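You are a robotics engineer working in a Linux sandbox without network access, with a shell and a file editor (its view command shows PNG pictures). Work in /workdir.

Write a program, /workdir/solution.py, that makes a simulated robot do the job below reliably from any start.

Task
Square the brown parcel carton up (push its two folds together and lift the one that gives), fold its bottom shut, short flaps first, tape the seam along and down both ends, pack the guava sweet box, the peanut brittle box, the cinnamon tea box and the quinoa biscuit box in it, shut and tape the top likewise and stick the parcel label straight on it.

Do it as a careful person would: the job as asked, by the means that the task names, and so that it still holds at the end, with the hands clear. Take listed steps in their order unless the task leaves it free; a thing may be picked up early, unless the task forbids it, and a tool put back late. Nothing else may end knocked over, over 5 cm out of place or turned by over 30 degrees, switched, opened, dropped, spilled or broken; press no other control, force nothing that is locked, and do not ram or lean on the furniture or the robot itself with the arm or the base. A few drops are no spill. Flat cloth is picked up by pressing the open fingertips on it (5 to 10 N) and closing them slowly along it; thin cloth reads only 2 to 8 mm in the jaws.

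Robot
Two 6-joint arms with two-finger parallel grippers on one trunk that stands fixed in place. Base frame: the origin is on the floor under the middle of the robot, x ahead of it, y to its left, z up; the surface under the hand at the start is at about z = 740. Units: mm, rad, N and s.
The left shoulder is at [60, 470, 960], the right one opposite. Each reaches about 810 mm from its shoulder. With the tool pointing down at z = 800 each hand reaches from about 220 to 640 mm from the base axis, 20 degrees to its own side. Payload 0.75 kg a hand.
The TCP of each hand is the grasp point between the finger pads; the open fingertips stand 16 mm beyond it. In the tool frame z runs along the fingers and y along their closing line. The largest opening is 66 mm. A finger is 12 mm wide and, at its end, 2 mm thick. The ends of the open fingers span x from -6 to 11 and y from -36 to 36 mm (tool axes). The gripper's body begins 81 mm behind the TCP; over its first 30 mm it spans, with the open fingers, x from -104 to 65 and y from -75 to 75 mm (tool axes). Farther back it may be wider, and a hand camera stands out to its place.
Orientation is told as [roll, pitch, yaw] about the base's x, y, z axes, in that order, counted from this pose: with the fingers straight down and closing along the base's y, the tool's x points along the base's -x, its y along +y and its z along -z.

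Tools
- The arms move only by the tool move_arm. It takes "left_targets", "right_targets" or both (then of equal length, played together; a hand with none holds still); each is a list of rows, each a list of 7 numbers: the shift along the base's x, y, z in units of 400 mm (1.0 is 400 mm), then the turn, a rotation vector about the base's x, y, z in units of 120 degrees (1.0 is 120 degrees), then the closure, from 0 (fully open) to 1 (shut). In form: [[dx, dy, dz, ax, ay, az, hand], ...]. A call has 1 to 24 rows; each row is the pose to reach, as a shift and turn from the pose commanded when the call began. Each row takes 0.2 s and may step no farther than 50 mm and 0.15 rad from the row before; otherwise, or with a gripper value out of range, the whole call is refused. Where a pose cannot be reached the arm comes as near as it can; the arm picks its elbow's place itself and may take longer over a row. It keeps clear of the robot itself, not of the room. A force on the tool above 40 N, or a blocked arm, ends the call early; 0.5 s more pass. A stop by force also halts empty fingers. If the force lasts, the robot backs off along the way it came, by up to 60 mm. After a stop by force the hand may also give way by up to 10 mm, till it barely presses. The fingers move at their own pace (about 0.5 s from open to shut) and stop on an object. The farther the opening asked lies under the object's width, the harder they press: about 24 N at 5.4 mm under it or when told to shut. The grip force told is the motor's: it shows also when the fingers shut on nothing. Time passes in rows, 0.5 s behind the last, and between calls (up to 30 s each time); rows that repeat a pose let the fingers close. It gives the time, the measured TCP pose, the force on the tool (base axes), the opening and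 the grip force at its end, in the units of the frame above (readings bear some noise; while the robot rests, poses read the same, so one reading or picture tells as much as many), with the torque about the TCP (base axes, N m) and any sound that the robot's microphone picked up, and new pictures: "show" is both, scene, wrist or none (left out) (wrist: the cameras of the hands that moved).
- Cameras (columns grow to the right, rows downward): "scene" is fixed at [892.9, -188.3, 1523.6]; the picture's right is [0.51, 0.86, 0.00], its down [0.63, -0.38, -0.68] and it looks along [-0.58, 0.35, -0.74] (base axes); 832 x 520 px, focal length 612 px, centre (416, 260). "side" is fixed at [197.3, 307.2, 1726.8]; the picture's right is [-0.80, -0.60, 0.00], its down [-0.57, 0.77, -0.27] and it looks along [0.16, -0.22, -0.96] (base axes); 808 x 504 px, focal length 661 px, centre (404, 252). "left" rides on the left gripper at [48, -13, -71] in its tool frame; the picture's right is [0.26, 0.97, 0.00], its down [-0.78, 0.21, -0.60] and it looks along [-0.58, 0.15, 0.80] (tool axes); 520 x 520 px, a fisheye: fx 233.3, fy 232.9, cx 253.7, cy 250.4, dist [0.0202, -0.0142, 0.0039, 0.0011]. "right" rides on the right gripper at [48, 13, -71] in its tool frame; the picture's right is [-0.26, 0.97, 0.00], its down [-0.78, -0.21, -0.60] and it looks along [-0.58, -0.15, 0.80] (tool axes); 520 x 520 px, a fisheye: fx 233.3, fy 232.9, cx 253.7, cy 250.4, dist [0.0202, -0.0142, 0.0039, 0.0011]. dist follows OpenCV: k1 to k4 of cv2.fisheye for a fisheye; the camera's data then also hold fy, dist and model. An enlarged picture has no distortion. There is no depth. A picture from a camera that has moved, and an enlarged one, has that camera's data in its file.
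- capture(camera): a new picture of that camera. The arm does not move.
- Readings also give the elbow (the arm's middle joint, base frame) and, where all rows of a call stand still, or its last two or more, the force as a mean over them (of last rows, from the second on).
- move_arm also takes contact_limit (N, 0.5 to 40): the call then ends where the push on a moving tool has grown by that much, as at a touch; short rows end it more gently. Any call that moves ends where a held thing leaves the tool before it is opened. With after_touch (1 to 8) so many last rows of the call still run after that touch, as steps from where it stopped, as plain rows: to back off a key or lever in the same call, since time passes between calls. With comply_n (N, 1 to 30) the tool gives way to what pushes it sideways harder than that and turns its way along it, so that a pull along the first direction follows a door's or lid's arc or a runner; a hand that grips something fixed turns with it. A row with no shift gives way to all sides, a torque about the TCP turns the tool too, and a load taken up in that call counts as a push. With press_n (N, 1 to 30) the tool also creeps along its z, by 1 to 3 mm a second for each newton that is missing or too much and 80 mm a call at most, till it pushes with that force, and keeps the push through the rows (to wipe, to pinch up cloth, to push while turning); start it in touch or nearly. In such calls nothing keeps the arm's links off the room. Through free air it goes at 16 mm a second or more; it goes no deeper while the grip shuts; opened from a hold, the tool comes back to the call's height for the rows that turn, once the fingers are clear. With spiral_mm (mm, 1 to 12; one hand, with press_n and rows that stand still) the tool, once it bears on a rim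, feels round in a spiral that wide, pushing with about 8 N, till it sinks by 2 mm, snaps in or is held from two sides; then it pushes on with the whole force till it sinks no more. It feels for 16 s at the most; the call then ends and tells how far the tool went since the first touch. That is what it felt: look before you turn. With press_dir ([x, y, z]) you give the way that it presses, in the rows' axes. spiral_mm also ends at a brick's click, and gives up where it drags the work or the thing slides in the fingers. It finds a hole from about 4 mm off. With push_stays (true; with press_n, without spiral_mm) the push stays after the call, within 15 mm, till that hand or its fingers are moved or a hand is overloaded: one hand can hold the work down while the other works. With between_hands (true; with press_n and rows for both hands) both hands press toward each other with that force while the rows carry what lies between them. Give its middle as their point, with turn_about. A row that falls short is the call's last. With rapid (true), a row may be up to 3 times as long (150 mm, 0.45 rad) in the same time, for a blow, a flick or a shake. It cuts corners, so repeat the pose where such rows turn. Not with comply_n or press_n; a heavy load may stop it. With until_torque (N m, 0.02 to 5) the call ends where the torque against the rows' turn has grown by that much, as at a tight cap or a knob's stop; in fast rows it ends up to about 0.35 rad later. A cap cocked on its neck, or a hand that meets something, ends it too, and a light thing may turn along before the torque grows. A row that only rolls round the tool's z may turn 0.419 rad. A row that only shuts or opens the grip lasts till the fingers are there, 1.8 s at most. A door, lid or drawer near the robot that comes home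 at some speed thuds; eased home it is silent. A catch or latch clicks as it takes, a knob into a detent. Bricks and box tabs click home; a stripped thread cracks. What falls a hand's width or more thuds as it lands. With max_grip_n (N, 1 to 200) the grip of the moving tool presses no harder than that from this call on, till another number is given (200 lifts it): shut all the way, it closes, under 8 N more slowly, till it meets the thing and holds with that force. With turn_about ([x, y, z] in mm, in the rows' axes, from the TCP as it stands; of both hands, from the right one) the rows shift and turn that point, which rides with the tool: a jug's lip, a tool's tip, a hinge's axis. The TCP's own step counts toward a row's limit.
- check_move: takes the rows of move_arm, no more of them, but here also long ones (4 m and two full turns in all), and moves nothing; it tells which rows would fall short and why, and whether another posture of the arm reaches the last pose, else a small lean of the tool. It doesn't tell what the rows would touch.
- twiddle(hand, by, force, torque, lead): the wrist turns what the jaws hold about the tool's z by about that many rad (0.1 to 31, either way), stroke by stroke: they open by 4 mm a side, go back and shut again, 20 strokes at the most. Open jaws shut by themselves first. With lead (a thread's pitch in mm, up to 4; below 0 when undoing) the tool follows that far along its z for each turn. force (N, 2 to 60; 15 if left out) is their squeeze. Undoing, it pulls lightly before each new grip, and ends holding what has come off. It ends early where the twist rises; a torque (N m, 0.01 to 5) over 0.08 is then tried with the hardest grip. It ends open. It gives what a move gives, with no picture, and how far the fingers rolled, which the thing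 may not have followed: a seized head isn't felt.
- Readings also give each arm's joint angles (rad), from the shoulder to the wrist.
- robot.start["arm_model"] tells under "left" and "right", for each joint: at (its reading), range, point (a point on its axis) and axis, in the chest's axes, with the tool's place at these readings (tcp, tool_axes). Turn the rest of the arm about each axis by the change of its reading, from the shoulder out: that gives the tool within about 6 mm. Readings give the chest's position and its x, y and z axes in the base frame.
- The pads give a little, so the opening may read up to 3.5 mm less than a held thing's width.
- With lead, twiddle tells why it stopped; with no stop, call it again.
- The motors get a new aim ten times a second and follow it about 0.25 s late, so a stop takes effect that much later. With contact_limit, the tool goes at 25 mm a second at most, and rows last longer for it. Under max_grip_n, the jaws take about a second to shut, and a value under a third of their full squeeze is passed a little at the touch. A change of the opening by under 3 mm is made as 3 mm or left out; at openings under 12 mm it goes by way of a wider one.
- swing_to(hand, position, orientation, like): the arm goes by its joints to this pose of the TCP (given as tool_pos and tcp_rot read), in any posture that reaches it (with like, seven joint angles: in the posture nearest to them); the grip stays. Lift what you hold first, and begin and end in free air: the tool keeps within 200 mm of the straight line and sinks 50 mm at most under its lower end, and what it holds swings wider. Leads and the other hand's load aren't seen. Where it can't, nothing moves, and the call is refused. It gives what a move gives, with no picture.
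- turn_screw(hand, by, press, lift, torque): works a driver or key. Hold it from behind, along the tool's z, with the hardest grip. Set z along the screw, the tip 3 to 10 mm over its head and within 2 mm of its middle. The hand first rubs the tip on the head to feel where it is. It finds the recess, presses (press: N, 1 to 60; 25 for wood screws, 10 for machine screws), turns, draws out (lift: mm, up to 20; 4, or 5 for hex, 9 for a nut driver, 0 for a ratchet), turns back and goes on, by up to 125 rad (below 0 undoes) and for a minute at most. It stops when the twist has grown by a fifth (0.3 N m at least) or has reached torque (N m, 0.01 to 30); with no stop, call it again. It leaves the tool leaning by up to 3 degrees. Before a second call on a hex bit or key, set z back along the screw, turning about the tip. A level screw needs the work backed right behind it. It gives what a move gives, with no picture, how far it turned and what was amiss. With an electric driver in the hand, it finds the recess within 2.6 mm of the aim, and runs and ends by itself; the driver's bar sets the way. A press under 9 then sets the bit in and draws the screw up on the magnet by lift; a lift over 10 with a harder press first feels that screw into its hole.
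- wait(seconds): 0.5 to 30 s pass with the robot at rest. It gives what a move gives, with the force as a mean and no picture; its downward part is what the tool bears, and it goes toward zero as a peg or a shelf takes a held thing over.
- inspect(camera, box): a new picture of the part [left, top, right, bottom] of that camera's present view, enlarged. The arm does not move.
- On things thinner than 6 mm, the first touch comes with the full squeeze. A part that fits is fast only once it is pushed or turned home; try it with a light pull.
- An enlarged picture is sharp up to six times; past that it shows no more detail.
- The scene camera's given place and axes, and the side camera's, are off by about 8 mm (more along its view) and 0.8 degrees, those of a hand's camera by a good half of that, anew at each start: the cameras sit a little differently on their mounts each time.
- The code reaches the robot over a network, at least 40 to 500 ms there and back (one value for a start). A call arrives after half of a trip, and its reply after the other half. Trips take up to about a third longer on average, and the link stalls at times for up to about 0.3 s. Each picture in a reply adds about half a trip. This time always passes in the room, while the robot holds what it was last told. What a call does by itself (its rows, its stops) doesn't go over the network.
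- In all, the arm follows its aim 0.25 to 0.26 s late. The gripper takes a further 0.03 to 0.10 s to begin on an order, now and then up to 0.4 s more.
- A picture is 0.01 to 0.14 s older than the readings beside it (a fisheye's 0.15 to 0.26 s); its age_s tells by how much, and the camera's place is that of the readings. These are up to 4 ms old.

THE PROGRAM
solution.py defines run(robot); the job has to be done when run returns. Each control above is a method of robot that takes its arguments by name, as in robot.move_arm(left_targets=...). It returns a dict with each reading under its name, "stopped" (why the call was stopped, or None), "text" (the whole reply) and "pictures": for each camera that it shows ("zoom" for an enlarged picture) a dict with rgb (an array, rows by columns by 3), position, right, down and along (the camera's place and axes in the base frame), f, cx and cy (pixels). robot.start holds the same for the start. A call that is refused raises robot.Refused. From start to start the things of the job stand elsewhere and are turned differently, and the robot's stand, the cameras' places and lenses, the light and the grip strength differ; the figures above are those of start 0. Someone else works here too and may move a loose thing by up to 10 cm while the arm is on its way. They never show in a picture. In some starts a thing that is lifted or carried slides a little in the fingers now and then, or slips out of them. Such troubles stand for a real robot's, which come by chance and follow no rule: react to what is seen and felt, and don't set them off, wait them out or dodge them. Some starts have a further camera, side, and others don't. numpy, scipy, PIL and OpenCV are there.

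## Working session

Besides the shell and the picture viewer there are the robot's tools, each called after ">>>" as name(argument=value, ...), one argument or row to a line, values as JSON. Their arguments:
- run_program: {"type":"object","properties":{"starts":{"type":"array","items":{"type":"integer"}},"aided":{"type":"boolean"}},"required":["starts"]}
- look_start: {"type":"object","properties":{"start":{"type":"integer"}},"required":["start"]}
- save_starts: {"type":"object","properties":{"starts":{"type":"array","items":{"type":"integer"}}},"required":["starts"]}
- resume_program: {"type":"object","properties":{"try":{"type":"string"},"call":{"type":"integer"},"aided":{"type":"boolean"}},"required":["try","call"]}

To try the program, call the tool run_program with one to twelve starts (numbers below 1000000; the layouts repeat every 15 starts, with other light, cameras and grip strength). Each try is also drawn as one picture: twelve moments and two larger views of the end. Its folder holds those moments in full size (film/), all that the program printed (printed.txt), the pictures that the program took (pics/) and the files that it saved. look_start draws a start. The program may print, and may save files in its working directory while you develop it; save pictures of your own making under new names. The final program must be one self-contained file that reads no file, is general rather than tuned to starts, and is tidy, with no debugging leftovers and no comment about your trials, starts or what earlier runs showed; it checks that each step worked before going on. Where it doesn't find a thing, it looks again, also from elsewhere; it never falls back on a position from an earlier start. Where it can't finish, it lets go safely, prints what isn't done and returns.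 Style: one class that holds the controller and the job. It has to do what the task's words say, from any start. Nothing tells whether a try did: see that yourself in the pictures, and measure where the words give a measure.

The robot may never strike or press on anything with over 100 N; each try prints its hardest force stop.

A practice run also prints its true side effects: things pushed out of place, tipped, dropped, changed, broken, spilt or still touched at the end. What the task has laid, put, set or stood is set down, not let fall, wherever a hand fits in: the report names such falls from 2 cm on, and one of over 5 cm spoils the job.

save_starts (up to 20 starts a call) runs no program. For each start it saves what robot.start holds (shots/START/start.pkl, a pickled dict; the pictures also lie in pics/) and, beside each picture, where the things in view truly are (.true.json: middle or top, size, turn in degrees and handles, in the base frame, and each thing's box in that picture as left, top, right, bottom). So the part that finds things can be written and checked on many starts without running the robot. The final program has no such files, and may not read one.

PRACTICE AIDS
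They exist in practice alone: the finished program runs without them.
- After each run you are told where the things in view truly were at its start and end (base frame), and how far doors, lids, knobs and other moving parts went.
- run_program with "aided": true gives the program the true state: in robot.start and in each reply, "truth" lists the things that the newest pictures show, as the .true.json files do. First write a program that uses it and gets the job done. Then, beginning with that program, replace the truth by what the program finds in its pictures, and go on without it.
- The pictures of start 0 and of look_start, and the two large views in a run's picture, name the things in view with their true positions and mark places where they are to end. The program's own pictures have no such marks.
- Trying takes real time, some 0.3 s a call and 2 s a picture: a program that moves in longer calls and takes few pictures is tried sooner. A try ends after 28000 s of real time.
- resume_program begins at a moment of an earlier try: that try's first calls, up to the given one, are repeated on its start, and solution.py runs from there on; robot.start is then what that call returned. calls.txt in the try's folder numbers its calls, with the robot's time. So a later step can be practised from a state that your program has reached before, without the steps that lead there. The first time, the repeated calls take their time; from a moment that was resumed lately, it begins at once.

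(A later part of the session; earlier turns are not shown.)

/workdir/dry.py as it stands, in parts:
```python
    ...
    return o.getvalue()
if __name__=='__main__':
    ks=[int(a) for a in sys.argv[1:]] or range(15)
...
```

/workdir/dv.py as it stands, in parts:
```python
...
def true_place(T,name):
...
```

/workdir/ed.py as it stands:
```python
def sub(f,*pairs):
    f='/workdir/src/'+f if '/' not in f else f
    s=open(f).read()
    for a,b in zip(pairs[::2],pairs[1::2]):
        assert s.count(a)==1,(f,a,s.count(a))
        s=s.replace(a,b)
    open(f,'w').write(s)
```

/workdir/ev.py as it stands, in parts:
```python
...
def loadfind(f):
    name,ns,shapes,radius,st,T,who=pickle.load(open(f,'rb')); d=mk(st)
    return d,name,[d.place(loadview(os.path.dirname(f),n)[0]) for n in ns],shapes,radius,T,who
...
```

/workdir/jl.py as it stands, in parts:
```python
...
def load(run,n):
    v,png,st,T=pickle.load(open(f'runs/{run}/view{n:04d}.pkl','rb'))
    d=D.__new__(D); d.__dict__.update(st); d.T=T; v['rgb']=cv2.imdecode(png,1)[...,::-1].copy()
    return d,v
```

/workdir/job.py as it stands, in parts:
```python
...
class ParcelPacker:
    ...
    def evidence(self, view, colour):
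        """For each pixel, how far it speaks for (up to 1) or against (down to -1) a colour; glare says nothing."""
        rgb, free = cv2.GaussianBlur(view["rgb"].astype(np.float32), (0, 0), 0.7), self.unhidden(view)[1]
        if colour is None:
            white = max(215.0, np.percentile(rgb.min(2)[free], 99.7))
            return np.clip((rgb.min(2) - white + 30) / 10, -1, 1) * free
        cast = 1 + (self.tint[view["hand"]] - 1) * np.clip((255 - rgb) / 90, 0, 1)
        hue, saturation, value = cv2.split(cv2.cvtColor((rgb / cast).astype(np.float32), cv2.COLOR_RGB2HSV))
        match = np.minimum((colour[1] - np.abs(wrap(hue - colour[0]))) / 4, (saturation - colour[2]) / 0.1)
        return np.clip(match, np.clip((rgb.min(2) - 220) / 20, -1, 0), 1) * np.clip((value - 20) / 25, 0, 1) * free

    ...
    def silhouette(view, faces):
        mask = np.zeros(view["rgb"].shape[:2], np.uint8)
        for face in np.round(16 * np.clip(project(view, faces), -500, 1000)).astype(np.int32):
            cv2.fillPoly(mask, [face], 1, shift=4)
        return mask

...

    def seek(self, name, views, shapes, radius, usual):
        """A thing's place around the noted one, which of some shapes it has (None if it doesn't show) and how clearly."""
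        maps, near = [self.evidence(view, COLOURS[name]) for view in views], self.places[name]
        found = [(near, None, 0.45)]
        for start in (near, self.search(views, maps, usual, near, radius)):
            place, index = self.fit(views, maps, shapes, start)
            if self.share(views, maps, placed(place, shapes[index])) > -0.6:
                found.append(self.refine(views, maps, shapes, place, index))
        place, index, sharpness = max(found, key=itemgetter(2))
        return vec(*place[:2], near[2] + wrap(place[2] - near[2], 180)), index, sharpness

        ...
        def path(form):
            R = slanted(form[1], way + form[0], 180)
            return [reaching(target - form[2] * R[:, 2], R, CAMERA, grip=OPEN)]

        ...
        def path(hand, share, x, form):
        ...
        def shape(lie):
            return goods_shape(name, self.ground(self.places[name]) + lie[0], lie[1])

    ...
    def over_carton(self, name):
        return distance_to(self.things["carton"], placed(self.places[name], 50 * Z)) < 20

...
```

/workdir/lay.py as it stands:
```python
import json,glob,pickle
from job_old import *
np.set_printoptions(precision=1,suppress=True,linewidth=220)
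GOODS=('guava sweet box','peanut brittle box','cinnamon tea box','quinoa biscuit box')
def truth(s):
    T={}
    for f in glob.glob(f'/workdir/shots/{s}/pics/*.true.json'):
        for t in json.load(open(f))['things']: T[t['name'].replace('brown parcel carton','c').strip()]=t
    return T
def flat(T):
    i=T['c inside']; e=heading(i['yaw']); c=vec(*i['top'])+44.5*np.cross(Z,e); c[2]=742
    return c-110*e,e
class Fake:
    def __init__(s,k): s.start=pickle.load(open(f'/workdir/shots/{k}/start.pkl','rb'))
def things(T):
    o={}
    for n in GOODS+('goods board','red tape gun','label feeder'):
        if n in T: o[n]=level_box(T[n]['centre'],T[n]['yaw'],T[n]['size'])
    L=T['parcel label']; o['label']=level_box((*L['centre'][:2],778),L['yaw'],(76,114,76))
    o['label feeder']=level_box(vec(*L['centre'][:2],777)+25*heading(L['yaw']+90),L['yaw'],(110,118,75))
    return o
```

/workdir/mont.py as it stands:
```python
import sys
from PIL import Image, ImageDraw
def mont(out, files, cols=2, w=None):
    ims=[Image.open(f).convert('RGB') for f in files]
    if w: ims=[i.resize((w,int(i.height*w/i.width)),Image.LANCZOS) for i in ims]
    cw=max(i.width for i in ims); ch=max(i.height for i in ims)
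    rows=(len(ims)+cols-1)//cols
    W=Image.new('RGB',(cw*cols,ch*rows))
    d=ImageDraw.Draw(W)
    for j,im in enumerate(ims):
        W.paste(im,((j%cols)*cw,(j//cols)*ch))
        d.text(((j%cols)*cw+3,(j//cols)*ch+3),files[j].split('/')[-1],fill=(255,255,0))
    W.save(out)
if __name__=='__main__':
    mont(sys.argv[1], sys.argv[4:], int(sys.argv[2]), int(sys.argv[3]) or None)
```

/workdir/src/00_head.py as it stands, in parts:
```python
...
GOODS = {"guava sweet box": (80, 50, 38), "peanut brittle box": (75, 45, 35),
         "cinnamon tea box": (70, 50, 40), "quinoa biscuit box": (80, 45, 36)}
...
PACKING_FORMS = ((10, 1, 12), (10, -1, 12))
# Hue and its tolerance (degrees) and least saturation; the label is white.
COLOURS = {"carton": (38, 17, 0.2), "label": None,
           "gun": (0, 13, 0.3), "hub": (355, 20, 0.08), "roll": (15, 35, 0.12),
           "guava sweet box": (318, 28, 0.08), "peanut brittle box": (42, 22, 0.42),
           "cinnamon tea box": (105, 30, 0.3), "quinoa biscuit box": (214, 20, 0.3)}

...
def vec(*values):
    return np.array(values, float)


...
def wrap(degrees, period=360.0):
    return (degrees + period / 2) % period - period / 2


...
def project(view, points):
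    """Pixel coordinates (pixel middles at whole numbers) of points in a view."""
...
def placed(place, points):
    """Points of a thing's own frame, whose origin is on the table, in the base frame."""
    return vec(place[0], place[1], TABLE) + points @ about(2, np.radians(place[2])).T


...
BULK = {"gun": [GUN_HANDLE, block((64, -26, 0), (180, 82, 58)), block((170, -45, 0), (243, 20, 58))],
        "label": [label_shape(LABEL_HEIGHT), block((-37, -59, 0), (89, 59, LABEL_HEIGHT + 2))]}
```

```bash
cd /workdir && ls runs/096_start81/pics | grep png | tr '\n' ' '; echo; grep capture runs/096_start81/calls.txt | awk '{print NR":"$1}' | tr '\n' ' '
```

```text
000_left.png 000_right.png 000_scene.png 000_side.png 006_left.png 007_right.png 010_left.png 011_right.png 014_left.png 015_right.png 018_left.png 019_right.png 021_left.png 022_right.png 025_left.png 026_right.png 029_left.png 031_right.png 033_left.png 035_right.png 037_left.png 038_right.png 043_left.png 044_right.png 049_left.png 051_right.png 060_left.png 061_right.png 065_left.png 066_right.png 089_left.png 090_right.png 093_left.png 094_right.png 099_left.png 113_left.png 114_right.png 117_left.png 118_right.png 134_left.png 135_right.png 139_left.png 140_right.png 152_left.png 153_right.png 166_left.png 167_right.png 177_left.png 178_right.png 227_left.png 228_right.png 231_left.png 232_right.png 234_left.png 236_left.png 240_left.png 246_left.png 253_left.png 258_left.png 270_left.png 299_left.png 300_right.png 302_left.png 304_right.png 307_left.png 309_left.png 312_left.png 313_right.png 334_left.png 335_right.png 338_left.png 339_right.png 344_left.png 356_left.png 357_right.png 360_left.png 361_right.png 364_right.png 369_right.png 384_left.png 385_right.png 389_left.png 392_left.png 402_left.png 406_left.png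 407_right.png 410_right.png 414_right.png 429_left.png 430_right.png 434_left.png 436_left.png 438_left.png 440_left.png 443_left.png 445_left.png 447_left.png 449_left.png 451_left.png 452_left.png 454_left.png 455_left.png 457_left.png 459_left.png 461_left.png 463_left.png 465_left.png 467_left.png 472_left.png 473_right.png 476_right.png 480_right.png 495_left.png 496_right.png 500_left.png 502_left.png 504_left.png 506_left.png 510_left.png 511_right.png 515_left.png 518_left.png 520_left.png 522_left.png 526_left.png 527_right.png 531_left.png 533_left.png 535_left.png 537_left.png 541_left.png 542_right.png 547_left.png 549_left.png 551_left.png 553_left.png 557_left.png 558_right.png 562_left.png 564_left.png 566_left.png 568_left.png 572_left.png 573_right.png 578_left.png 580_left.png 582_left.png 584_left.png 588_left.png 589_right.png 593_left.png 595_left.png 597_left.png 599_left.png 
1:5 2:6 3:8 4:9 5:11 6:12 7:14 8:15 9:17 10:18 11:20 12:21 13:23 14:24 15:26 16:27 17:29 18:30 19:33 20:34 21:37 22:38 23:45 24:46 25:49 26:50 27:67 28:68 29:71 30:72 31:76 32:87 33:88 34:91 35:92 36:105 37:106 38:109 39:110 40:121 41:122 42:133 43:134 44:143 45:144 46:188 47:189 48:192 49:193 50:195 51:197 52:200 53:206 54:212 55:217 56:228 57:254 58:255 59:257 60:259 61:262 62:264 63:267 64:268 65:287 66:288 67:291 68:292 69:297 70:308 71:309 72:312 73:313 74:316 75:320 76:334 77:335 78:339 79:342 80:351 81:355 82:356 83:359 84:363 85:377 86:378 87:382 88:384 89:386 90:388 91:390 92:392 93:394 94:396 95:398 96:399 97:401 98:402 99:404 100:406 101:408 102:410 103:412 104:414 105:418 106:419 107:422 108:426 109:440 110:441 111:445 112:447 113:449 114:451 115:455 116:456 117:460 118:462 119:464 120:466 121:470 122:471 123:475 124:477 125:479 126:481 127:485 128:486 129:490 130:492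 131:494 132:496 133:500 134:501 135:505 136:507 137:509 138:511 139:515 140:516 141:520 142:522 143:524 144:526 145:530 146:531 147:535 148:537 149:539 150:541 
```

```bash
cd /workdir && P=runs/096_start81/pics && python3 mont.py v/m81.png 4 390 $P/414_right.png $P/434_left.png $P/436_left.png $P/438_left.png $P/440_left.png $P/443_left.png $P/445_left.png $P/447_left.png $P/449_left.png $P/451_left.png $P/452_left.png $P/454_left.png $P/455_left.png $P/457_left.png $P/459_left.png $P/467_left.png
```

```text
(no output)
```

View /workdir/v/m81.png

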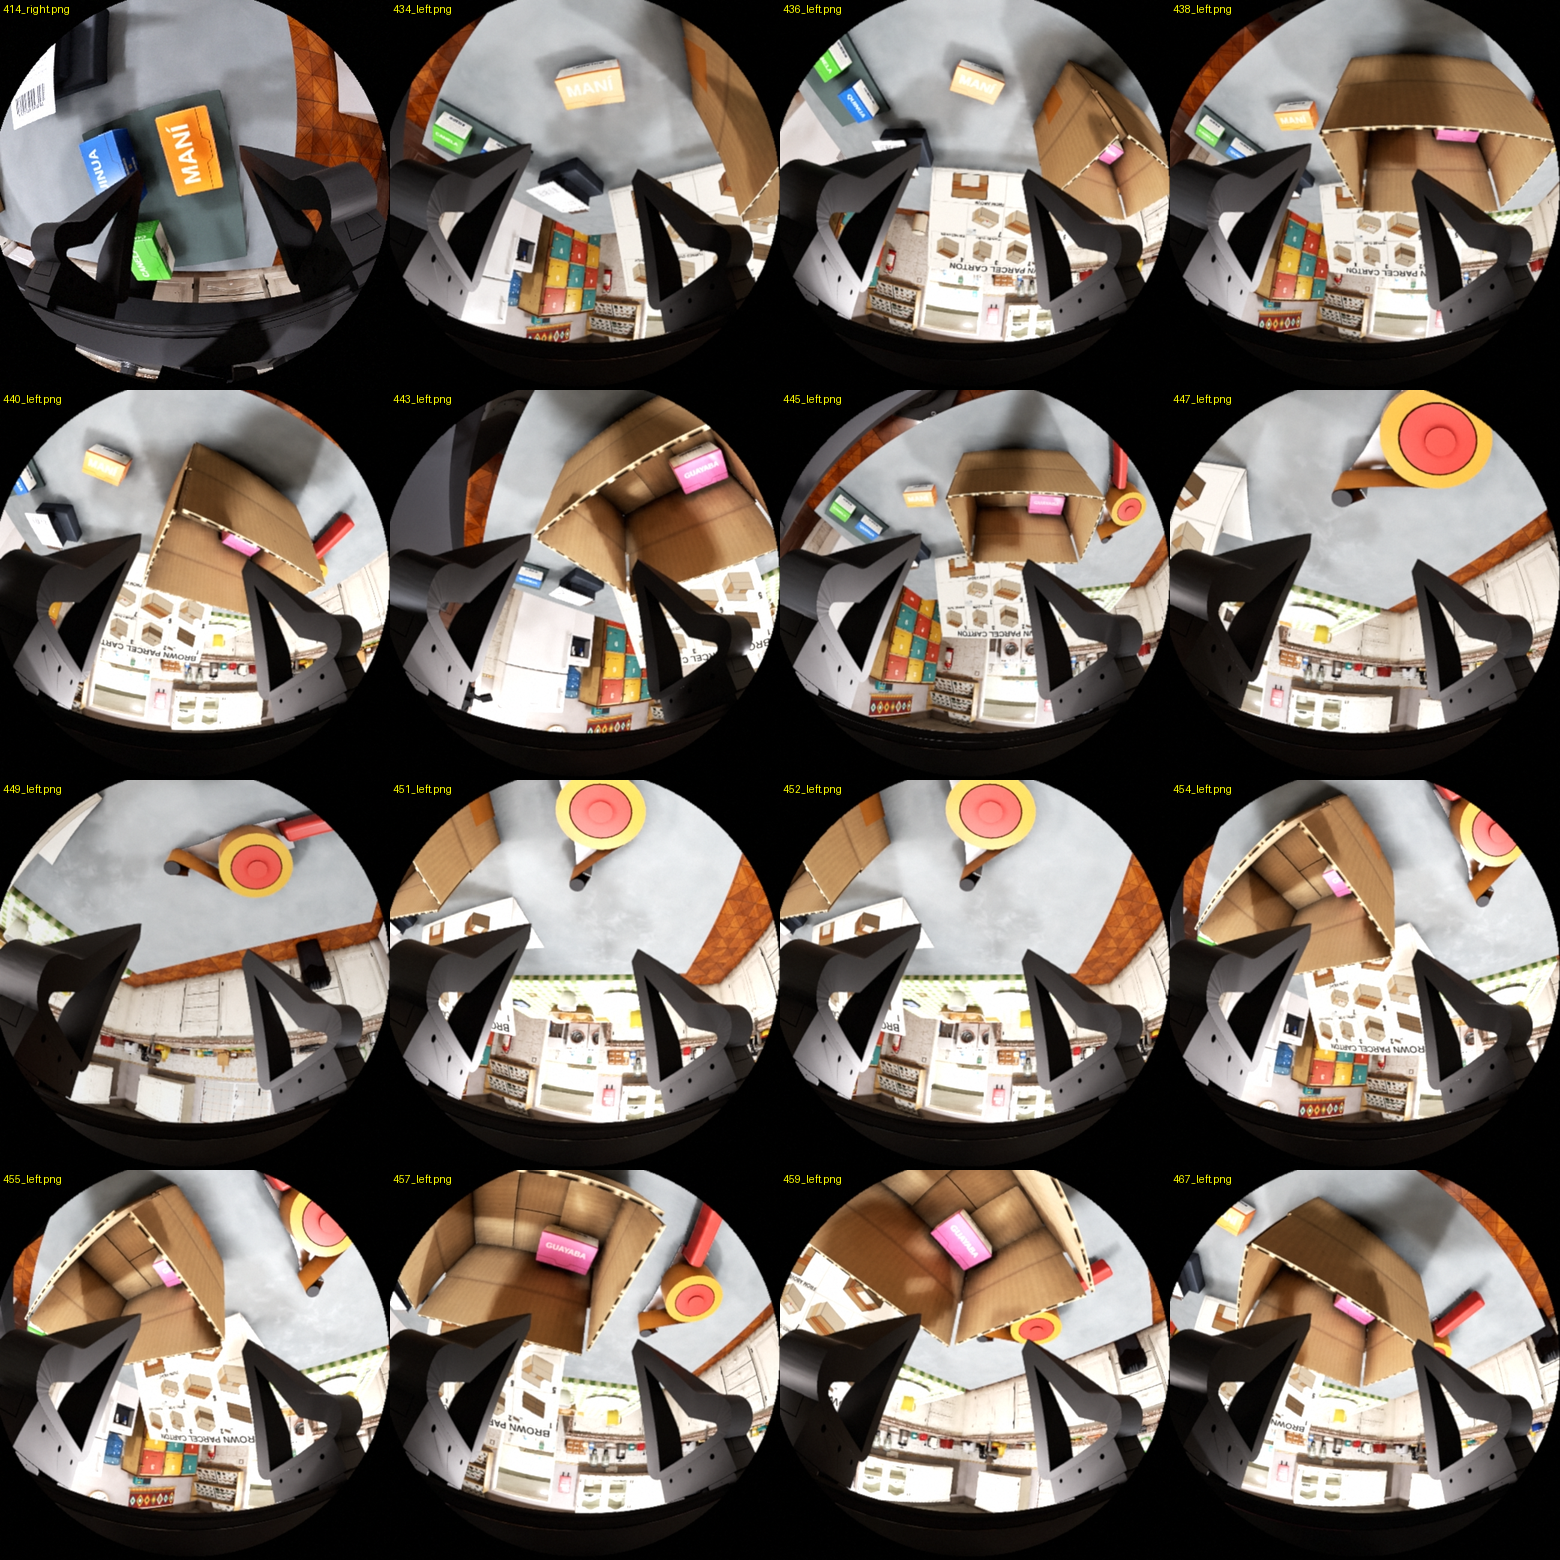

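```bash
cd /workdir && cat ev.py && cat dv.py | head -150 && python3 - <<'EOF'
from PIL import Image
import numpy as np, cv2
for f,(x0,y0,x1,y1) in (('434_left',(225,95,310,140)),('436_left',(235,95,295,130)),('438_left',(145,140,190,170))):
    a=np.array(Image.open('runs/096_start81/pics/%s.png'%f).convert('RGB')).astype(np.float32)
    c=a[y0:y1,x0:x1].reshape(-1,3)
    h=cv2.cvtColor(c[None],cv2.COLOR_RGB2HSV)[0]
    print(f,np.percentile(c,[10,50,90],axis=0).round().tolist(),np.percentile(h,[10,50,90],axis=0).round(2).tolist(), a[150:170,300:330].mean((0,1)).round())
EOF
```

```text
"""offline re-evaluation of recorded finds"""
from dv import *
import lay
def loadview(dirn,n):
    v,png,st,T=pickle.load(open(f'{dirn}/view{n:04d}.pkl','rb')); v['rgb']=cv2.imdecode(png,1)[...,::-1].copy(); return v,st,T
def mk(st):
    st={k:v for k,v in st.items() if k!="share"}
    d=ParcelPacker(lay.Fake(0)); d.__dict__.update({k:v for k,v in st.items()}); return d
def loadfind(f):
    name,ns,shapes,radius,st,T,who=pickle.load(open(f,'rb')); d=mk(st)
    return d,name,[d.place(loadview(os.path.dirname(f),n)[0]) for n in ns],shapes,radius,T,who
def overlay(d,views,faces,out,maps=None,truth=None):
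    ims=[]
    for i,v in enumerate(views):
        im=v['rgb'][...,::-1].copy()
        for F,c in((truth,(255,0,0)),(faces,(0,255,0))):
            if F is not None: cv2.drawContours(im,cv2.findContours(d.silhouette(v,F),cv2.RETR_LIST,cv2.CHAIN_APPROX_NONE)[0],-1,c,1)
        ims.append(im)
        if maps: ims.append(cv2.cvtColor((127+127*maps[i]).astype(np.uint8),cv2.COLOR_GRAY2BGR))
    cv2.imwrite(out,np.hstack(ims))
def jl(dn):
    f=open(dn+'/jl.pkl','rb'); L=[]
    while True:
        try: L.append(pickle.load(f))
        except EOFError: return L
def laststate(dn,before=9999):
    n=max(int(f[-8:-4]) for f in glob.glob(dn+'/view*.pkl') if int(f[-8:-4])<=before); return mk(loadview(dn,n)[1])
"""dev wrapper: logging, checkpoints, truth"""
import sys,time,pickle,os,glob,copy,traceback
sys.path.insert(0,'/workdir')
from job import *
np.set_printoptions(precision=1,suppress=True,linewidth=220)
DRY=bool(os.environ.get('DRY'))
NOCK=('robot','t0','T','strict')
def true_place(T,name):
    if name=='gun':
        g=T.get('red tape gun'); return g and vec(*(g['centre']+turn(Z,g['yaw'])@vec(-86.5,-17,0))[:2],g['yaw'])
    if name=='label':
        g=T.get('parcel label'); return g and vec(*g['centre'][:2],g['yaw']+90)
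    if name in GOODS:
        g=T.get(name); return g and vec(*g['centre'][:2],g['yaw'])
    th=next((T[k]['now'] if 'back' not in k else 180-T[k]['now'] for k in('c left wall','c right wall','c back wall') if k in T),90); t=np.radians(th)
    s=vec(-np.cos(t),np.sin(t),0); o=vec(np.sin(t),np.cos(t),0)
    mid={'front':-75*s-2*Y,'back':75*s+2*Y,'left':110*X+2*o,'right':-110*X-2*o}; m=[];w=[]
    for k,p in mid.items():
        n='c' if k=='front' else f'c {k} wall'
        if n in T: m.append(p); w.append(T[n]['centre'])
        for e,sg in(('top',1),('bottom',-1)):
            n=f'c {k} {e} flap'
            if n in T: m.append(p+sg*Z*(50.5 if k in('front','back') else 47)); w.append(T[n]['pivot'])
    if len(m)<3: return None
    m=np.array(m); w=np.array(w,float); R=Rotation.align_vectors(w-w.mean(0),m-m.mean(0))[0].as_matrix()
    return vec(*(w.mean(0)-R@m.mean(0))[:2],bearing(R[:,0])-90)
def angles(T):
    g=lambda k:('%.0f'%T[k]['now'] if k in T else '?')
    return f"wall {g('c left wall')}/{g('c right wall')} "+' '.join(e[0]+':'+','.join(g(f'c {w} {e} flap') for w in('left','right','front','back')) for e in('bottom','top'))
class D(ParcelPacker):
    strict=True; probe=True; lastgun=None
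    def __init__(s,robot,ck=None):
        s.t0=time.time(); s.T={}; s.ncall=0; s.stage=0; super().__init__(robot)
        if ck:
            f=ck if ck.endswith(('.ck','.pkl')) else None
            for g in ([] if f else glob.glob(f'/workdir/runs/*/{ck}*.ck')):
                r=pickle.load(open(g,'rb'))['reading']
                if np.abs(vec(*r['left_tool_pos'],*r['right_tool_pos'])-vec(*robot.start['left_tool_pos'],*robot.start['right_tool_pos'])).max()<.6 and abs(r['clock']-robot.start['clock'])<1.5: f=g
            print('resume',f); st=pickle.load(open(f,'rb')); s.__dict__.update(st[2] if f.endswith('pkl') else st); s.__dict__.pop('share',0); s.reading=robot.start; s.upset=False
    def say(s,*a): print(f'{s.ncall:4d}',*a)
    def call(s,name,**a):
        r=super().call(name,**a); s.ncall+=1
        if name!='capture': s.T={}
        for t in r.get('truth') or []: s.T[t['name'].replace('brown parcel carton','c').strip()]=t
        s.lastgun=s.T.get('red tape gun') or (None if s.holding else s.lastgun)
        if r.get('stopped'): s.say('!!',r['stopped'][:90])
        heard=[l for l in r.get('text','').split('\n') if 'heard' in l]
        if name=='move_arm':
            with open('moves.txt','a') as f:
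                fr=sys._getframe(1)
                while fr.f_code.co_name in('play','play_all','move','call'): fr=fr.f_back
                print(s.ncall,fr.f_code.co_name,fr.f_lineno,*heard,end=' ',file=f)
            s.pending=[h for h in HANDS if h+'_targets' in a]
        return r
    def play(s,rows,options):
        try:
            n=super().play(rows,options)
            if s.probe and 'left' in rows and s.has('left','gun') and np.linalg.norm(s.push['left'][:2])>5 and s.push['left'][1]<0: s.pending2=1
            return n
        finally:
            with open('jl.pkl','ab') as f:
                for h in rows: pickle.dump((s.ncall,h,s.aim[h],s.slack[h],s.push[h],s.trim[h],s.joints(h),len(s.load[h]),sys._getframe(3).f_code.co_name,np.array([r[0] for r in rows[h]])),f)
            with open('moves.txt','a') as f:
                M=turn(Z,-s.places['carton'][2]) if 'carton' in s.places else np.eye(3); o=placed(s.places.get('carton',(0,0,0)),s.rim*Z)
                for h in rows:
                    p,R=s.pose(h); print('|',h[0],M@(p+R@TIP-o),'lag',M@s.lag(h),'F',M@vec(*s.reading[h+'_wrist_force']),'w',s.width(h),end=' ',file=f)
                print(file=f)
            if s.__dict__.pop('pending2',0): s.peek('wall'); s.say('   ',*(vec(*s.T[k].get('pivot',s.T[k]['centre'])) for k in s.T if 'flap' in k and ('front' in k or 'back' in k)),s.gun_error())
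    def look(s,hand):
        v=super().look(hand); v['n']=s.ncall
        ok,png=cv2.imencode('.png',v['rgb'][...,::-1])
        pickle.dump(({k:x for k,x in v.items() if k!='rgb'},png,s.state(),dict(s.T)),open(f'view{s.ncall:04d}.pkl','wb')); return v
    def peek(s,tag,save=False):
        r=s.call('capture',camera='scene'); t=true_place(s.T,'carton'); o=''
        if t is not None:
            M=turn(Z,-t[2])
            for h in HANDS: p,R=s.pose(h); o+=f' {h[0]} {M@(p+R@TIP-placed(t,s.rim*Z))}'
        s.say(tag,t,angles(s.T),o)
        if save: cv2.imwrite(f'{tag}.png',r['pictures']['scene']['rgb'][...,::-1])
    def state(s): return {k:v for k,v in s.__dict__.items() if k not in NOCK}|{'reading':{k:v for k,v in s.reading.items() if k not in('pictures','truth')}}
    def seek(s,*a):
        r=super().seek(*a); s.quality=r[2]
        if sys._getframe(1).f_code.co_name!='find': s.say('    seek',a[0][:6],r[0],r[1],'%.2f'%r[2])
        return r
    def find(s,name,views,shapes,radius=130.0):
        pickle.dump((name,[v['n'] for v in views],shapes,radius,s.state(),dict(s.T),sys._getframe(1).f_code.co_name),open(f'find{s.ncall:04d}{name[:2]}.pkl','wb'))
        old=s.places[name]; i=super().find(name,views,shapes,radius); t=true_place(s.T,name); e=''
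        if t is not None: e=s.places[name]-t; e[2]=wrap(e[2],180)
        s.say(' ',sys._getframe(1).f_code.co_name[:4],name[:6],i,s.places[name],'moved',s.places[name]-old,'err',e,'q%.0f'%(100*s.quality),angles(s.T) if name=='carton' and s.T else '')
        return i
    def gun_truth(s):
        g=s.lastgun; return g and (g['handles'][0],g['centre'],g['yaw'],g.get('tilt'))
    def spot_gun(s):
        r=super().spot_gun(); s.say('  spot',r,placed(s.places['gun'],s.shapes['gun'].mean((0,1))),s.places['gun'][2],vec(*s.gun_tilt),'true',s.gun_truth()); return r
    def gun_lie(s):
        r=super().gun_lie(); s.say('  lie',r,s.places['gun'],s.gun_truth()); return r
    def shift_carton(s,*a): s.say('  shift',s.places['carton'],*a); super().shift_carton(*a)
    def slide(s,g): s.say('  slide',s.places['carton'],g); super().slide(g)
    def push_folds(s,a,k): s.say('  folds',s.places['carton'],a,k,'rooms %.0f %.0f'%sys._getframe(1).f_locals['rooms']); super().push_folds(a,k)
    def see_gun(s):
        try: super().see_gun()
        finally: s.say('  hold',s.hold,'%.0f'%s.quality,s.gun_error())
    def tape_shows(s,view,end):
        r=super().tape_shows(view,end); s.say('  tape',r.all(),*np.round(100*s.bands).astype(int)); return r
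    def shows_inside(s,name):
        r=super().shows_inside(name); t=true_place(s.T,name); s.say('  inside',name[:6],r,'%.2f'%s.contrast,None if t is None else s.places[name]-t); return r
    def take_label(s):
        s.contrast=None; r=super().take_label(); s.say('  label',s.label_form,r,s.contrast); return r
    def press_label(s):
        r=super().press_label(); t=true_place(s.T,'label'); c=true_place(s.T,'carton')
        s.say('  pressed',r,s.contrast,None if t is None or c is None else (turn(Z,-c[2])@(t-c)*vec(1,1,0)+wrap(t[2]-c[2]-90,180)*Z)); return r
    def gun_error(s):
        g=s.T.get('red tape gun')
        if not g: return '?'
        p,R=s.pose('left'); o,a=gun_in_hand(s.hold); c,h=((R@a).T@(vec(*t)-p-R@o)-m for t,m in((g['centre'],vec(86.5,17,29)),(g['handles'][0],vec(0,0,29))))
        return f'handle {h} centre {c}'
    def mishap(s):
        s.say('TROUBLE',sys.exc_info()[1],[(f.name,f.lineno) for f in traceback.extract_tb(sys.exc_info()[2])][1:4])
        if s.strict and not any(k in str(sys.exc_info()[1]) for k in('moved','not give')): raise StopIteration
    def go(s,last=99):
        steps=s.steps(); what='end'
        try:
            while s.stage<min(len(steps),last):
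                what,step,tries=steps[s.stage]; s.say(f'== {s.stage} {what} t={s.reading["clock"]:.0f}/{time.time()-s.t0:.0f}')
                if not DRY: pickle.dump(s.state(),open(f's{s.stage:02d}_{s.ncall}.ck','wb'))
                try: s.until(step,tries)
                except Trouble as e:
                    if step!=s.gun_back: raise
                    s.say('FAILED (goes on)',what,e)
                s.stage+=1
            if not DRY: pickle.dump(s.state(),open(f's{s.stage:02d}_{s.ncall}.ck','wb'))
        except (Trouble,StopIteration) as e: s.say('FAILED',what,e)
        if not s.strict or s.stage==len(steps): s.finish()
        s.say('END stage',s.stage,f't={s.reading["clock"]:.0f}')
def quiet(robot,ck=None,last=99,strict=True,cls=None):
    """runs with the log in log.txt and only its gist printed"""
    import contextlib
    with open('log.txt','w',buffering=1) as f, contextlib.redirect_stdout(f):
        try: d=(cls or D)(robot,ck); d.strict=strict; d.go(last)
        except Exception: traceback.print_exc(file=f)
    L=open('log.txt').read().split('\n'); print('\n'.join(l[:200] for l in L if any(k in l for k in('TROUBLE','FAILED','END','Error','!!'))))
434_left [[217.0, 195.0, 160.0], [253.0, 237.0, 192.0], [255.0, 251.0, 233.0]] [[34.29, 0.06, 217.0], [44.26, 0.23, 253.0], [50.32, 0.35, 255.0]] [170. 170. 169.]
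436_left [[166.0, 151.0, 128.0], [255.0, 239.0, 193.0], [255.0, 255.0, 240.0]] [[30.0, 0.05, 166.0], [45.25, 0.22, 255.0], [60.0, 0.3, 255.0]] [195. 195. 195.]
438_left [[202.0, 172.0, 108.0], [252.0, 220.0, 168.0], [255.0, 246.0, 208.0]] [[26.47, 0.07, 201.9], [43.96, 0.33, 252.0], [48.85, 0.55, 255.0]] [105.  75.  46.]
```

```bash
cd /workdir && P=runs/096_start81/pics && python3 mont.py v/m81b.png 4 390 $P/389_left.png $P/392_left.png $P/500_left.png $P/502_left.png $P/504_left.png $P/506_left.png $P/515_left.png $P/518_left.png; ls runs/09[0-5]*/find*pe.pkl runs/08*/find*pe.pkl runs/07*/find*pe.pkl 2>/dev/null | wc -l; df -h /workdir | tail -1; cat src/20_survey.py
```

```text
303
/dev/vda        252G   14G   68G  18% /

    # ------------------------------------------------------------------ survey

    def tour(self):
        """Looks at the table with both hands from many sides and calibrates on those pictures."""
        self.move(*(Step(vec(330, -300 * side_of(h), 1040), DOWN, joints=True) for h in HANDS))
        for h in HANDS:
            self.sync(h)
        views = []
        for pair in zip(*TOUR.values()):
            self.move(*(Step(vec(x, y, z), turn(np.cross(heading(way), Z), lean) @ turn(Z, spin) @ DOWN, joints=True)
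                        for x, y, z, lean, way, spin in pair), dwell=2)
            views += [self.look(h) for h in HANDS]
        if self.calibrate(views) < 300:
            raise Trouble("the cameras' pictures do not fit together")
        for h in HANDS:
            self.aim[h] = self.aim[h] + self.zero[h]
            self.balance(h, [view for view in views if view["hand"] == h])
        return views

    def survey(self):
        """Finds all things of the job."""
        views = self.tour()
        wanted = [("carton", tube_shape(2), 200, "left"), ("gun", GUN_HANDLE, 500, "left"),
                  ("label", label_shape(LABEL_HEIGHT), 0, "right")]
        for name, shape, y, hand in wanted + [(name, goods_shape(name, BOARD), -130, "right") for name in GOODS]:
            self.note(name, (440, y, 0), shape)
            if self.find(name, views, [shape], 330) is None:
                self.locate(name, hands=[hand])
        self.keep_off(max(625.0, 15 + placed(self.places["carton"], self.shapes["carton"])[..., 0].max()))
        places = np.array([self.places[name] for name in GOODS])
        yaw = bearing(sum(heading(2 * place[2]) for place in places)) / 2
        self.note("board", (*places[:, :2].mean(0), yaw), block((-110, -85, 0), (110, 85, BOARD)))
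        self.table_edge = min(placed(place, self.shapes[name])[..., 0].min() for name, place in self.places.items())
        return True

    def free_space(self, name, place, shape):
        """How far a shape at a place stays from all other things."""
        points = placed(place, shape).reshape(-1, 3)
        return min(distance_to(boxes, points).min() for other, boxes in self.things.items()
                   if other not in (name, "table"))
```

View /workdir/v/m81b.png

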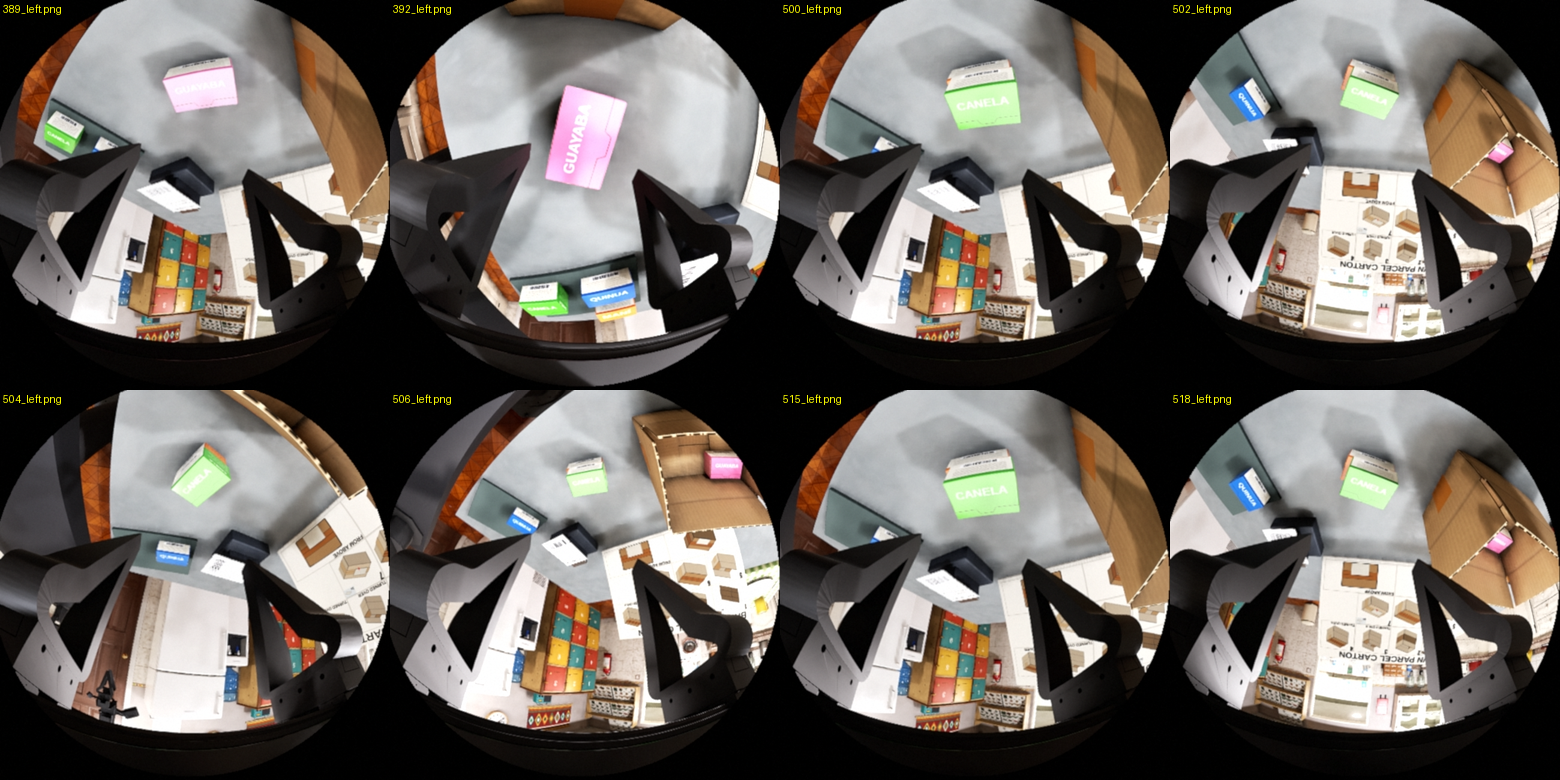

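```bash
cd /workdir && cp job.py job_096.py && grep -n "COLOURS" src/*.py | cut -c1-170 && cat > /tmp/e.py <<'EOF'
import sys; sys.path.insert(0,'/workdir')
from ed import sub
sub('00_head.py','''# Hue and its tolerance (degrees) and least saturation; the label is white.
COLOURS = {"carton": (38, 17, 0.2), "label": None,
           "gun": (0, 13, 0.3), "hub": (355, 20, 0.08), "roll": (15, 35, 0.12),
           "guava sweet box": (318, 28, 0.08), "peanut brittle box": (42, 22, 0.42),
           "cinnamon tea box": (105, 30, 0.3), "quinoa biscuit box": (214, 20, 0.3)}''',
'''# Hue and its tolerance (degrees), and least saturation, also where glare pales it; the label is white.
COLOURS = {"carton": (38, 17, 0.2, 0.2), "label": None,
           "gun": (0, 13, 0.3, 0.3), "hub": (355, 20, 0.08, 0.08), "roll": (15, 35, 0.12, 0.12),
           "guava sweet box": (318, 28, 0.08, 0.05), "peanut brittle box": (42, 22, 0.42, 0.12),
           "cinnamon tea box": (105, 30, 0.3, 0.1), "quinoa biscuit box": (214, 20, 0.3, 0.12)}''')
sub('15_sight.py','''        match = np.minimum((colour[1] - np.abs(wrap(hue - colour[0]))) / 4, (saturation - colour[2]) / 0.1)
''','''        least = np.interp(rgb.min(2), (110, 185), colour[2:]).astype(np.float32)
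        match = np.minimum((colour[1] - np.abs(wrap(hue - colour[0]))) / 4, (saturation - least) / 0.1)
''')
sub('15_sight.py','''    def seek(self, name, views, shapes, radius, usual):
        """A thing's place around the noted one, which of some shapes it has (None if it doesn't show) and how clearly."""
        maps, near = [self.evidence(view, COLOURS[name]) for view in views], self.places[name]
''','''    def unclaimed(self, view, name):
        """The pixels at which a thing is sought: for a box, not those of the gun, nor the carton's unless it is in there."""
        claimed = np.zeros(view["rgb"].shape[:2], np.uint8)
        for other in ["gun"] + ["carton"] * (not self.over_carton(name)) if name in GOODS else []:
            claimed |= self.silhouette(view, placed(self.places[other], np.vstack(BULK.get(other, [self.shapes[other]]))))
        return cv2.dilate(claimed, np.ones((7, 7), np.uint8)) == 0

    def seek(self, name, views, shapes, radius, usual):
        """A thing's place around the noted one, which of some shapes it has (None if it doesn't show) and how clearly."""
        maps, near = [self.evidence(view, COLOURS[name]) * self.unclaimed(view, name) for view in views], self.places[name]
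''')
EOF
python3 /tmp/e.py && python3 build.py && cat > t75.py <<'EOF'
"""old and new box finding on all recorded finds"""
from ev import *
import job_096 as old, multiprocessing as mp
fs=sorted(f for k in('gu','pe','ci','qu') for f in glob.glob(f'runs/09[0-5]*/find*{k}.pkl')+glob.glob(f'runs/08*/find*{k}.pkl')+glob.glob(f'runs/077*/find*{k}.pkl'))
def one(f):
    try:
        d,name,views,shapes,radius,T,who=loadfind(f)
        if name not in GOODS: return None
        t=true_place(T,name)
        if t is None: return None
        o=old.ParcelPacker(lay.Fake(0)); o.__dict__.update(d.__dict__); out=[]
        for c in(o,d):
            p,i,q=c.seek(name,views,shapes,radius,c.shapes[name]); e=p-t; e[2]=wrap(e[2],180); out.append((i,e,q))
        return f,name,who,len(views),out
    except Exception as e: return f,repr(e)
if __name__=='__main__':
    cv2.setNumThreads(1)
    with mp.Pool(2) as p: R=[r for r in p.map(one,fs,chunksize=4) if r]
    pickle.dump(R,open('t75.pkl','wb')); print(len(fs),len(R),[r for r in R if len(r)==2][:3])
EOF
(time python3 t75.py) 2>&1 | tail -5
```

```text
src/00_head.py:63:COLOURS = {"carton": (38, 17, 0.2), "label": None,
src/15_sight.py:125:        maps, near = [self.evidence(view, COLOURS[name]) for view in views], self.places[name]
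src/15_sight.py:182:        maps = [self.evidence(view, COLOURS[name]) for view in views]
src/40_tape.py:39:            maps.append(self.evidence(views[-1], COLOURS["gun"]) * (views[-1]["rgb"][..., 0] > 65))
src/40_tape.py:66:        hub, roll = (vec(*(self.share([view], [self.evidence(view, COLOURS[part])], placed(place, face * lie)) for lie in lies))
src/40_tape.py:158:        red, (p, R) = self.evidence(view, COLOURS["gun"]), view["tool"]
src/50_pack.py:179:        white = self.evidence(view, COLOURS["label"])[self.silhouette(view, placed(self.places["label"], edges)) > 0]
src/50_pack.py:216:        place, _, sharpness = self.refine([view], [self.evidence(view, COLOURS["label"])], [label_shape(self.rim + 1)], spot)
Still running in the background as job /tmp/bash_jobs.1000/8000cd1e1ab1 (pid 23379).
```

```bash
cd /workdir; tail -5 /tmp/bash_jobs.1000/8000cd1e1ab1/stdout; cat > t76.py <<'EOF'
import pickle,numpy as np,sys
np.set_printoptions(precision=1,suppress=True)
R=[r for r in pickle.load(open('t75.pkl','rb')) if len(r)>2]
for name in sorted({r[1] for r in R}):
  for who in('survey','locate','confirm'):
    S=[r for r in R if r[1]==name and r[2]==who]
    o=''
    for k in(0,1):
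        ok=[r[4][k] for r in S if r[4][k][0] is not None]; e=np.array([[np.hypot(*x[1][:2]),abs(x[1][2]),x[2]] for x in ok])
        o+=f' | lost {len(S)-len(ok)} err50/95/max {np.percentile(e[:,0],[50,95,100])} deg {np.percentile(e[:,1],[95,100])} q5 {np.percentile(e[:,2],5):.2f}'
    print(name[:6],who[:4],len(S),o)
for f,name,who,n,(a,b) in R:
    if (a[0] is None)!=(b[0] is None) or np.abs(a[1]-b[1]).max()>3: print(f[5:],who,a[0],a[1],'%.2f'%a[2],'->',b[0],b[1],'%.2f'%b[2])
EOF
python3 t76.py
```

```text
1419 909 []

real	15m5.279s
user	28m9.531s
sys	1m31.873s
cinnam surv 50  | lost 0 err50/95/max [1.  2.2 2.7] deg [1.4 2.2] q5 0.80 | lost 0 err50/95/max [1.  2.4 2.7] deg [1.5 2. ] q5 0.80
cinnam loca 98  | lost 1 err50/95/max [ 1.8  6.4 28.4] deg [2.1 8.1] q5 0.62 | lost 0 err50/95/max [ 1.7  8.2 26.8] deg [1.7 8. ] q5 0.64
cinnam conf 96  | lost 4 err50/95/max [1.3 7.6 9.6] deg [1.2 1.8] q5 0.63 | lost 4 err50/95/max [1.3 7.6 9.6] deg [1.2 2.4] q5 0.59
guava  surv 50  | lost 0 err50/95/max [1.  2.1 2.7] deg [0.9 1.4] q5 0.80 | lost 0 err50/95/max [1.  2.2 2.7] deg [1.  1.1] q5 0.79
guava  loca 97  | lost 1 err50/95/max [ 1.7 31.  34. ] deg [39.5 44.5] q5 0.53 | lost 0 err50/95/max [ 1.6 31.  33.2] deg [39.1 45.5] q5 0.53
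guava  conf 73  | lost 0 err50/95/max [1.1 3.4 7.8] deg [0.6 1.4] q5 0.79 | lost 0 err50/95/max [1.  3.4 7.8] deg [0.6 1.4] q5 0.79
peanut surv 50  | lost 0 err50/95/max [1.1 2.5 3.4] deg [1.3 1.8] q5 0.79 | lost 0 err50/95/max [1.  2.5 3.3] deg [1.2 1.8] q5 0.79
peanut loca 107  | lost 9 err50/95/max [  1.5  30.  144.7] deg [ 2.6 85.2] q5 0.60 | lost 10 err50/95/max [  1.4   4.6 270.8] deg [ 1.9 89. ] q5 0.64
peanut conf 86  | lost 0 err50/95/max [1.2 3.9 7.5] deg [1.1 1.4] q5 0.87 | lost 0 err50/95/max [1.2 3.9 7.5] deg [1.1 1.4] q5 0.87
quinoa surv 50  | lost 0 err50/95/max [1.  2.8 3.6] deg [1.6 1.8] q5 0.83 | lost 0 err50/95/max [1.  2.7 3.6] deg [1.6 1.8] q5 0.83
quinoa loca 77  | lost 0 err50/95/max [1.5 3.6 7. ] deg [1.4 1.9] q5 0.64 | lost 0 err50/95/max [1.6 3.6 7. ] deg [1.4 2. ] q5 0.64
quinoa conf 75  | lost 0 err50/95/max [1.5 3.3 7.5] deg [1.  1.5] q5 0.81 | lost 0 err50/95/max [1.5 3.4 7.5] deg [1.  1.5] q5 0.81
077_start31/find0400pe.pkl locate 0 [-28.8  90.2 -12.8] 0.57 -> None [ 56.2 137.2  66.6] 0.45
077_start31/find0402pe.pkl locate 0 [-10.8 144.2  72.1] 0.47 -> 0 [-0.8  2.8  1.4] 0.80
077_start31/find0475ci.pkl locate 0 [ 18.  -22.    0.1] 0.64 -> 0 [ 20. -17.   2.] 0.49
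077_start31/find0487ci.pkl locate 0 [ 17.  -22.    1.9] 0.62 -> 0 [20.  -9.8  1.6] 0.54
077_start31/find0502ci.pkl locate 0 [ 13.  -17.    0.8] 0.68 -> 0 [17.  -4.8  0.5] 0.64
077_start31/find0514ci.pkl locate 0 [ 13.2 -17.    1.5] 0.70 -> 0 [17.5 -5.  -0.4] 0.66
077_start31/find0536ci.pkl locate None [-6.2 10.5 -0.4] 0.45 -> 0 [ 23.8 -12.5   1. ] 0.58
077_start35/find0560ci.pkl confirm 0 [-2.7 -4.5 -0.1] 0.63 -> 0 [-2.2  0.5 -0.5] 0.52
077_start35/find0572ci.pkl confirm 0 [-3.2 -4.8 -0.5] 0.65 -> 0 [-3.2  1.2 -1.1] 0.52
077_start38/find0414ci.pkl locate 0 [-2.5 -5.   0.1] 0.53 -> 0 [ 0.5 -1.   0.4] 0.79
077_start38/find0426ci.pkl locate 0 [-2. -6.  2.] 0.60 -> 0 [-0.2 -2.   0.8] 0.77
083_start42/find0409gu.pkl locate None [  2.  -19.8  47.5] 0.45 -> 0 [ 22.5  14.2 -31.8] 0.57
083_start42/find0444gu.pkl locate 0 [12.  13.2 21.5] 0.58 -> 0 [10.  15.8 28.1] 0.53
083_start42/find0457gu.pkl locate 0 [10.  16.2 31.1] 0.52 -> 0 [10.  16.2 27.5] 0.55
085_start64/find0399pe.pkl locate 0 [12.9 16.9 -4.1] 0.54 -> 0 [267.6 -41.1 -81.2] 0.61
092_start67/find0448pe.pkl locate 0 [-78.6  -9.5  85.2] 0.60 -> 0 [-77.3 -10.3 -89. ] 0.60
092_start68/find0419ci.pkl locate 0 [-4.  -5.  -0.8] 0.50 -> 0 [-2.  -0.5 -1.6] 0.68
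```

```bash
cd /workdir; cat > t77.py <<'EOF'
from ev import *
R=[r for r in pickle.load(open('t75.pkl','rb')) if len(r)>2 and r[1].startswith('pea') and (r[4][1][0] is None or np.hypot(*r[4][1][1][:2])>12)]
ims=[]
for f,name,who,n,(a,b) in R:
    d,name,views,shapes,radius,T,who=loadfind(f); t=true_place(T,name); g=T[name]
    print(f[5:],'noted',d.places[name],'true',vec(*g['centre']),g.get('tilt'),'carton',d.places['carton'],d.over_carton(name),b[0],b[1],'%.2f'%b[2])
    v=views[0]; im=v['rgb'][...,::-1].copy()
    cv2.drawContours(im,cv2.findContours(d.silhouette(v,placed(t+b[1],shapes[0])),cv2.RETR_LIST,cv2.CHAIN_APPROX_NONE)[0],-1,(0,255,0) if b[0] is not None else (0,0,255),1)
    cv2.circle(im,tuple(project(v,vec(*g['centre'])).astype(int).tolist()),4,(255,0,0),-1)
    cv2.putText(im,f[5:-4],(5,500),0,.6,(0,255,255),1); ims.append(cv2.resize(im,(390,390),interpolation=cv2.INTER_AREA))
while len(ims)%4: ims.append(ims[0]*0)
cv2.imwrite('v/pe.png',np.vstack([np.hstack(ims[i:i+4]) for i in range(0,len(ims),4)]))
EOF
python3 t77.py
```

```text
077_start31/find0400pe.pkl noted [442.2 246.2 166.6] true [386. 109. 757.] 0 carton [423.  337.5 -10. ] True None [ 56.2 137.2  66.6] 0.45
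077_start31/find0404pe.pkl noted [442.2 246.2 166.6] true [386. 109. 757.] 0 carton [423.  337.5 -10. ] True None [ 56.2 137.2  66.6] 0.45
085_start64/find0397pe.pkl noted [460.4 267.7  79.1] true [451. 271. 765.] 0 carton [428.  335.  -10.9] True None [ 9.4 -3.3 -2.9] 0.45
085_start64/find0399pe.pkl noted [460.4 267.7  79.1] true [451. 271. 765.] 0 carton [428.  335.  -10.9] True 0 [267.6 -41.1 -81.2] 0.61
092_start67/find0446pe.pkl noted [466.4 264.5  78.8] true [458. 267. 765.] 0 carton [434.5 332.  -11.2] True None [ 8.4 -2.5 -2.2] 0.45
092_start67/find0448pe.pkl noted [466.4 264.5  78.8] true [458. 267. 765.] 0 carton [434.5 332.  -11.2] True 0 [-77.3 -10.3 -89. ] 0.60
092_start67/find0450pe.pkl noted [379.4 257.5 166.2] true [458. 267. 765.] 0 carton [434.5 332.  -11.2] True None [-78.6  -9.5  85.2] 0.45
092_start67/find0452pe.pkl noted [379.4 257.5 166.2] true [458. 267. 765.] 0 carton [434.5 332.  -11.2] True None [-78.6  -9.5  85.2] 0.45
092_start67/find0454pe.pkl noted [379.4 257.5 166.2] true [458. 267. 765.] 0 carton [434.5 332.  -11.2] True 0 [-80.3  87.7  -2.8] 0.68
092_start67/find0456pe.pkl noted [376.7 355.5  78.5] true [458. 267. 765.] 0 carton [434.5 332.  -11.2] True 0 [-80.3  85.5  -3. ] 0.47
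092_start71/find0376pe.pkl noted [462.  264.6  79. ] true [451. 270. 765.] 0 carton [429.8 332.  -11. ] True None [11.  -5.4 -5. ] 0.45
092_start71/find0378pe.pkl noted [462.  264.6  79. ] true [451. 270. 765.] 0 carton [429.8 332.  -11. ] True None [11.  -5.4 -5. ] 0.45
092_start71/find0380pe.pkl noted [462.  264.6  79. ] true [451. 270. 765.] 0 carton [429.8 332.  -11. ] True None [11.  -5.4 -5. ] 0.45
092_start71/find0382pe.pkl noted [462.  264.6  79. ] true [451. 270. 765.] 0 carton [429.8 332.  -11. ] True None [11.  -5.4 -5. ] 0.45
```

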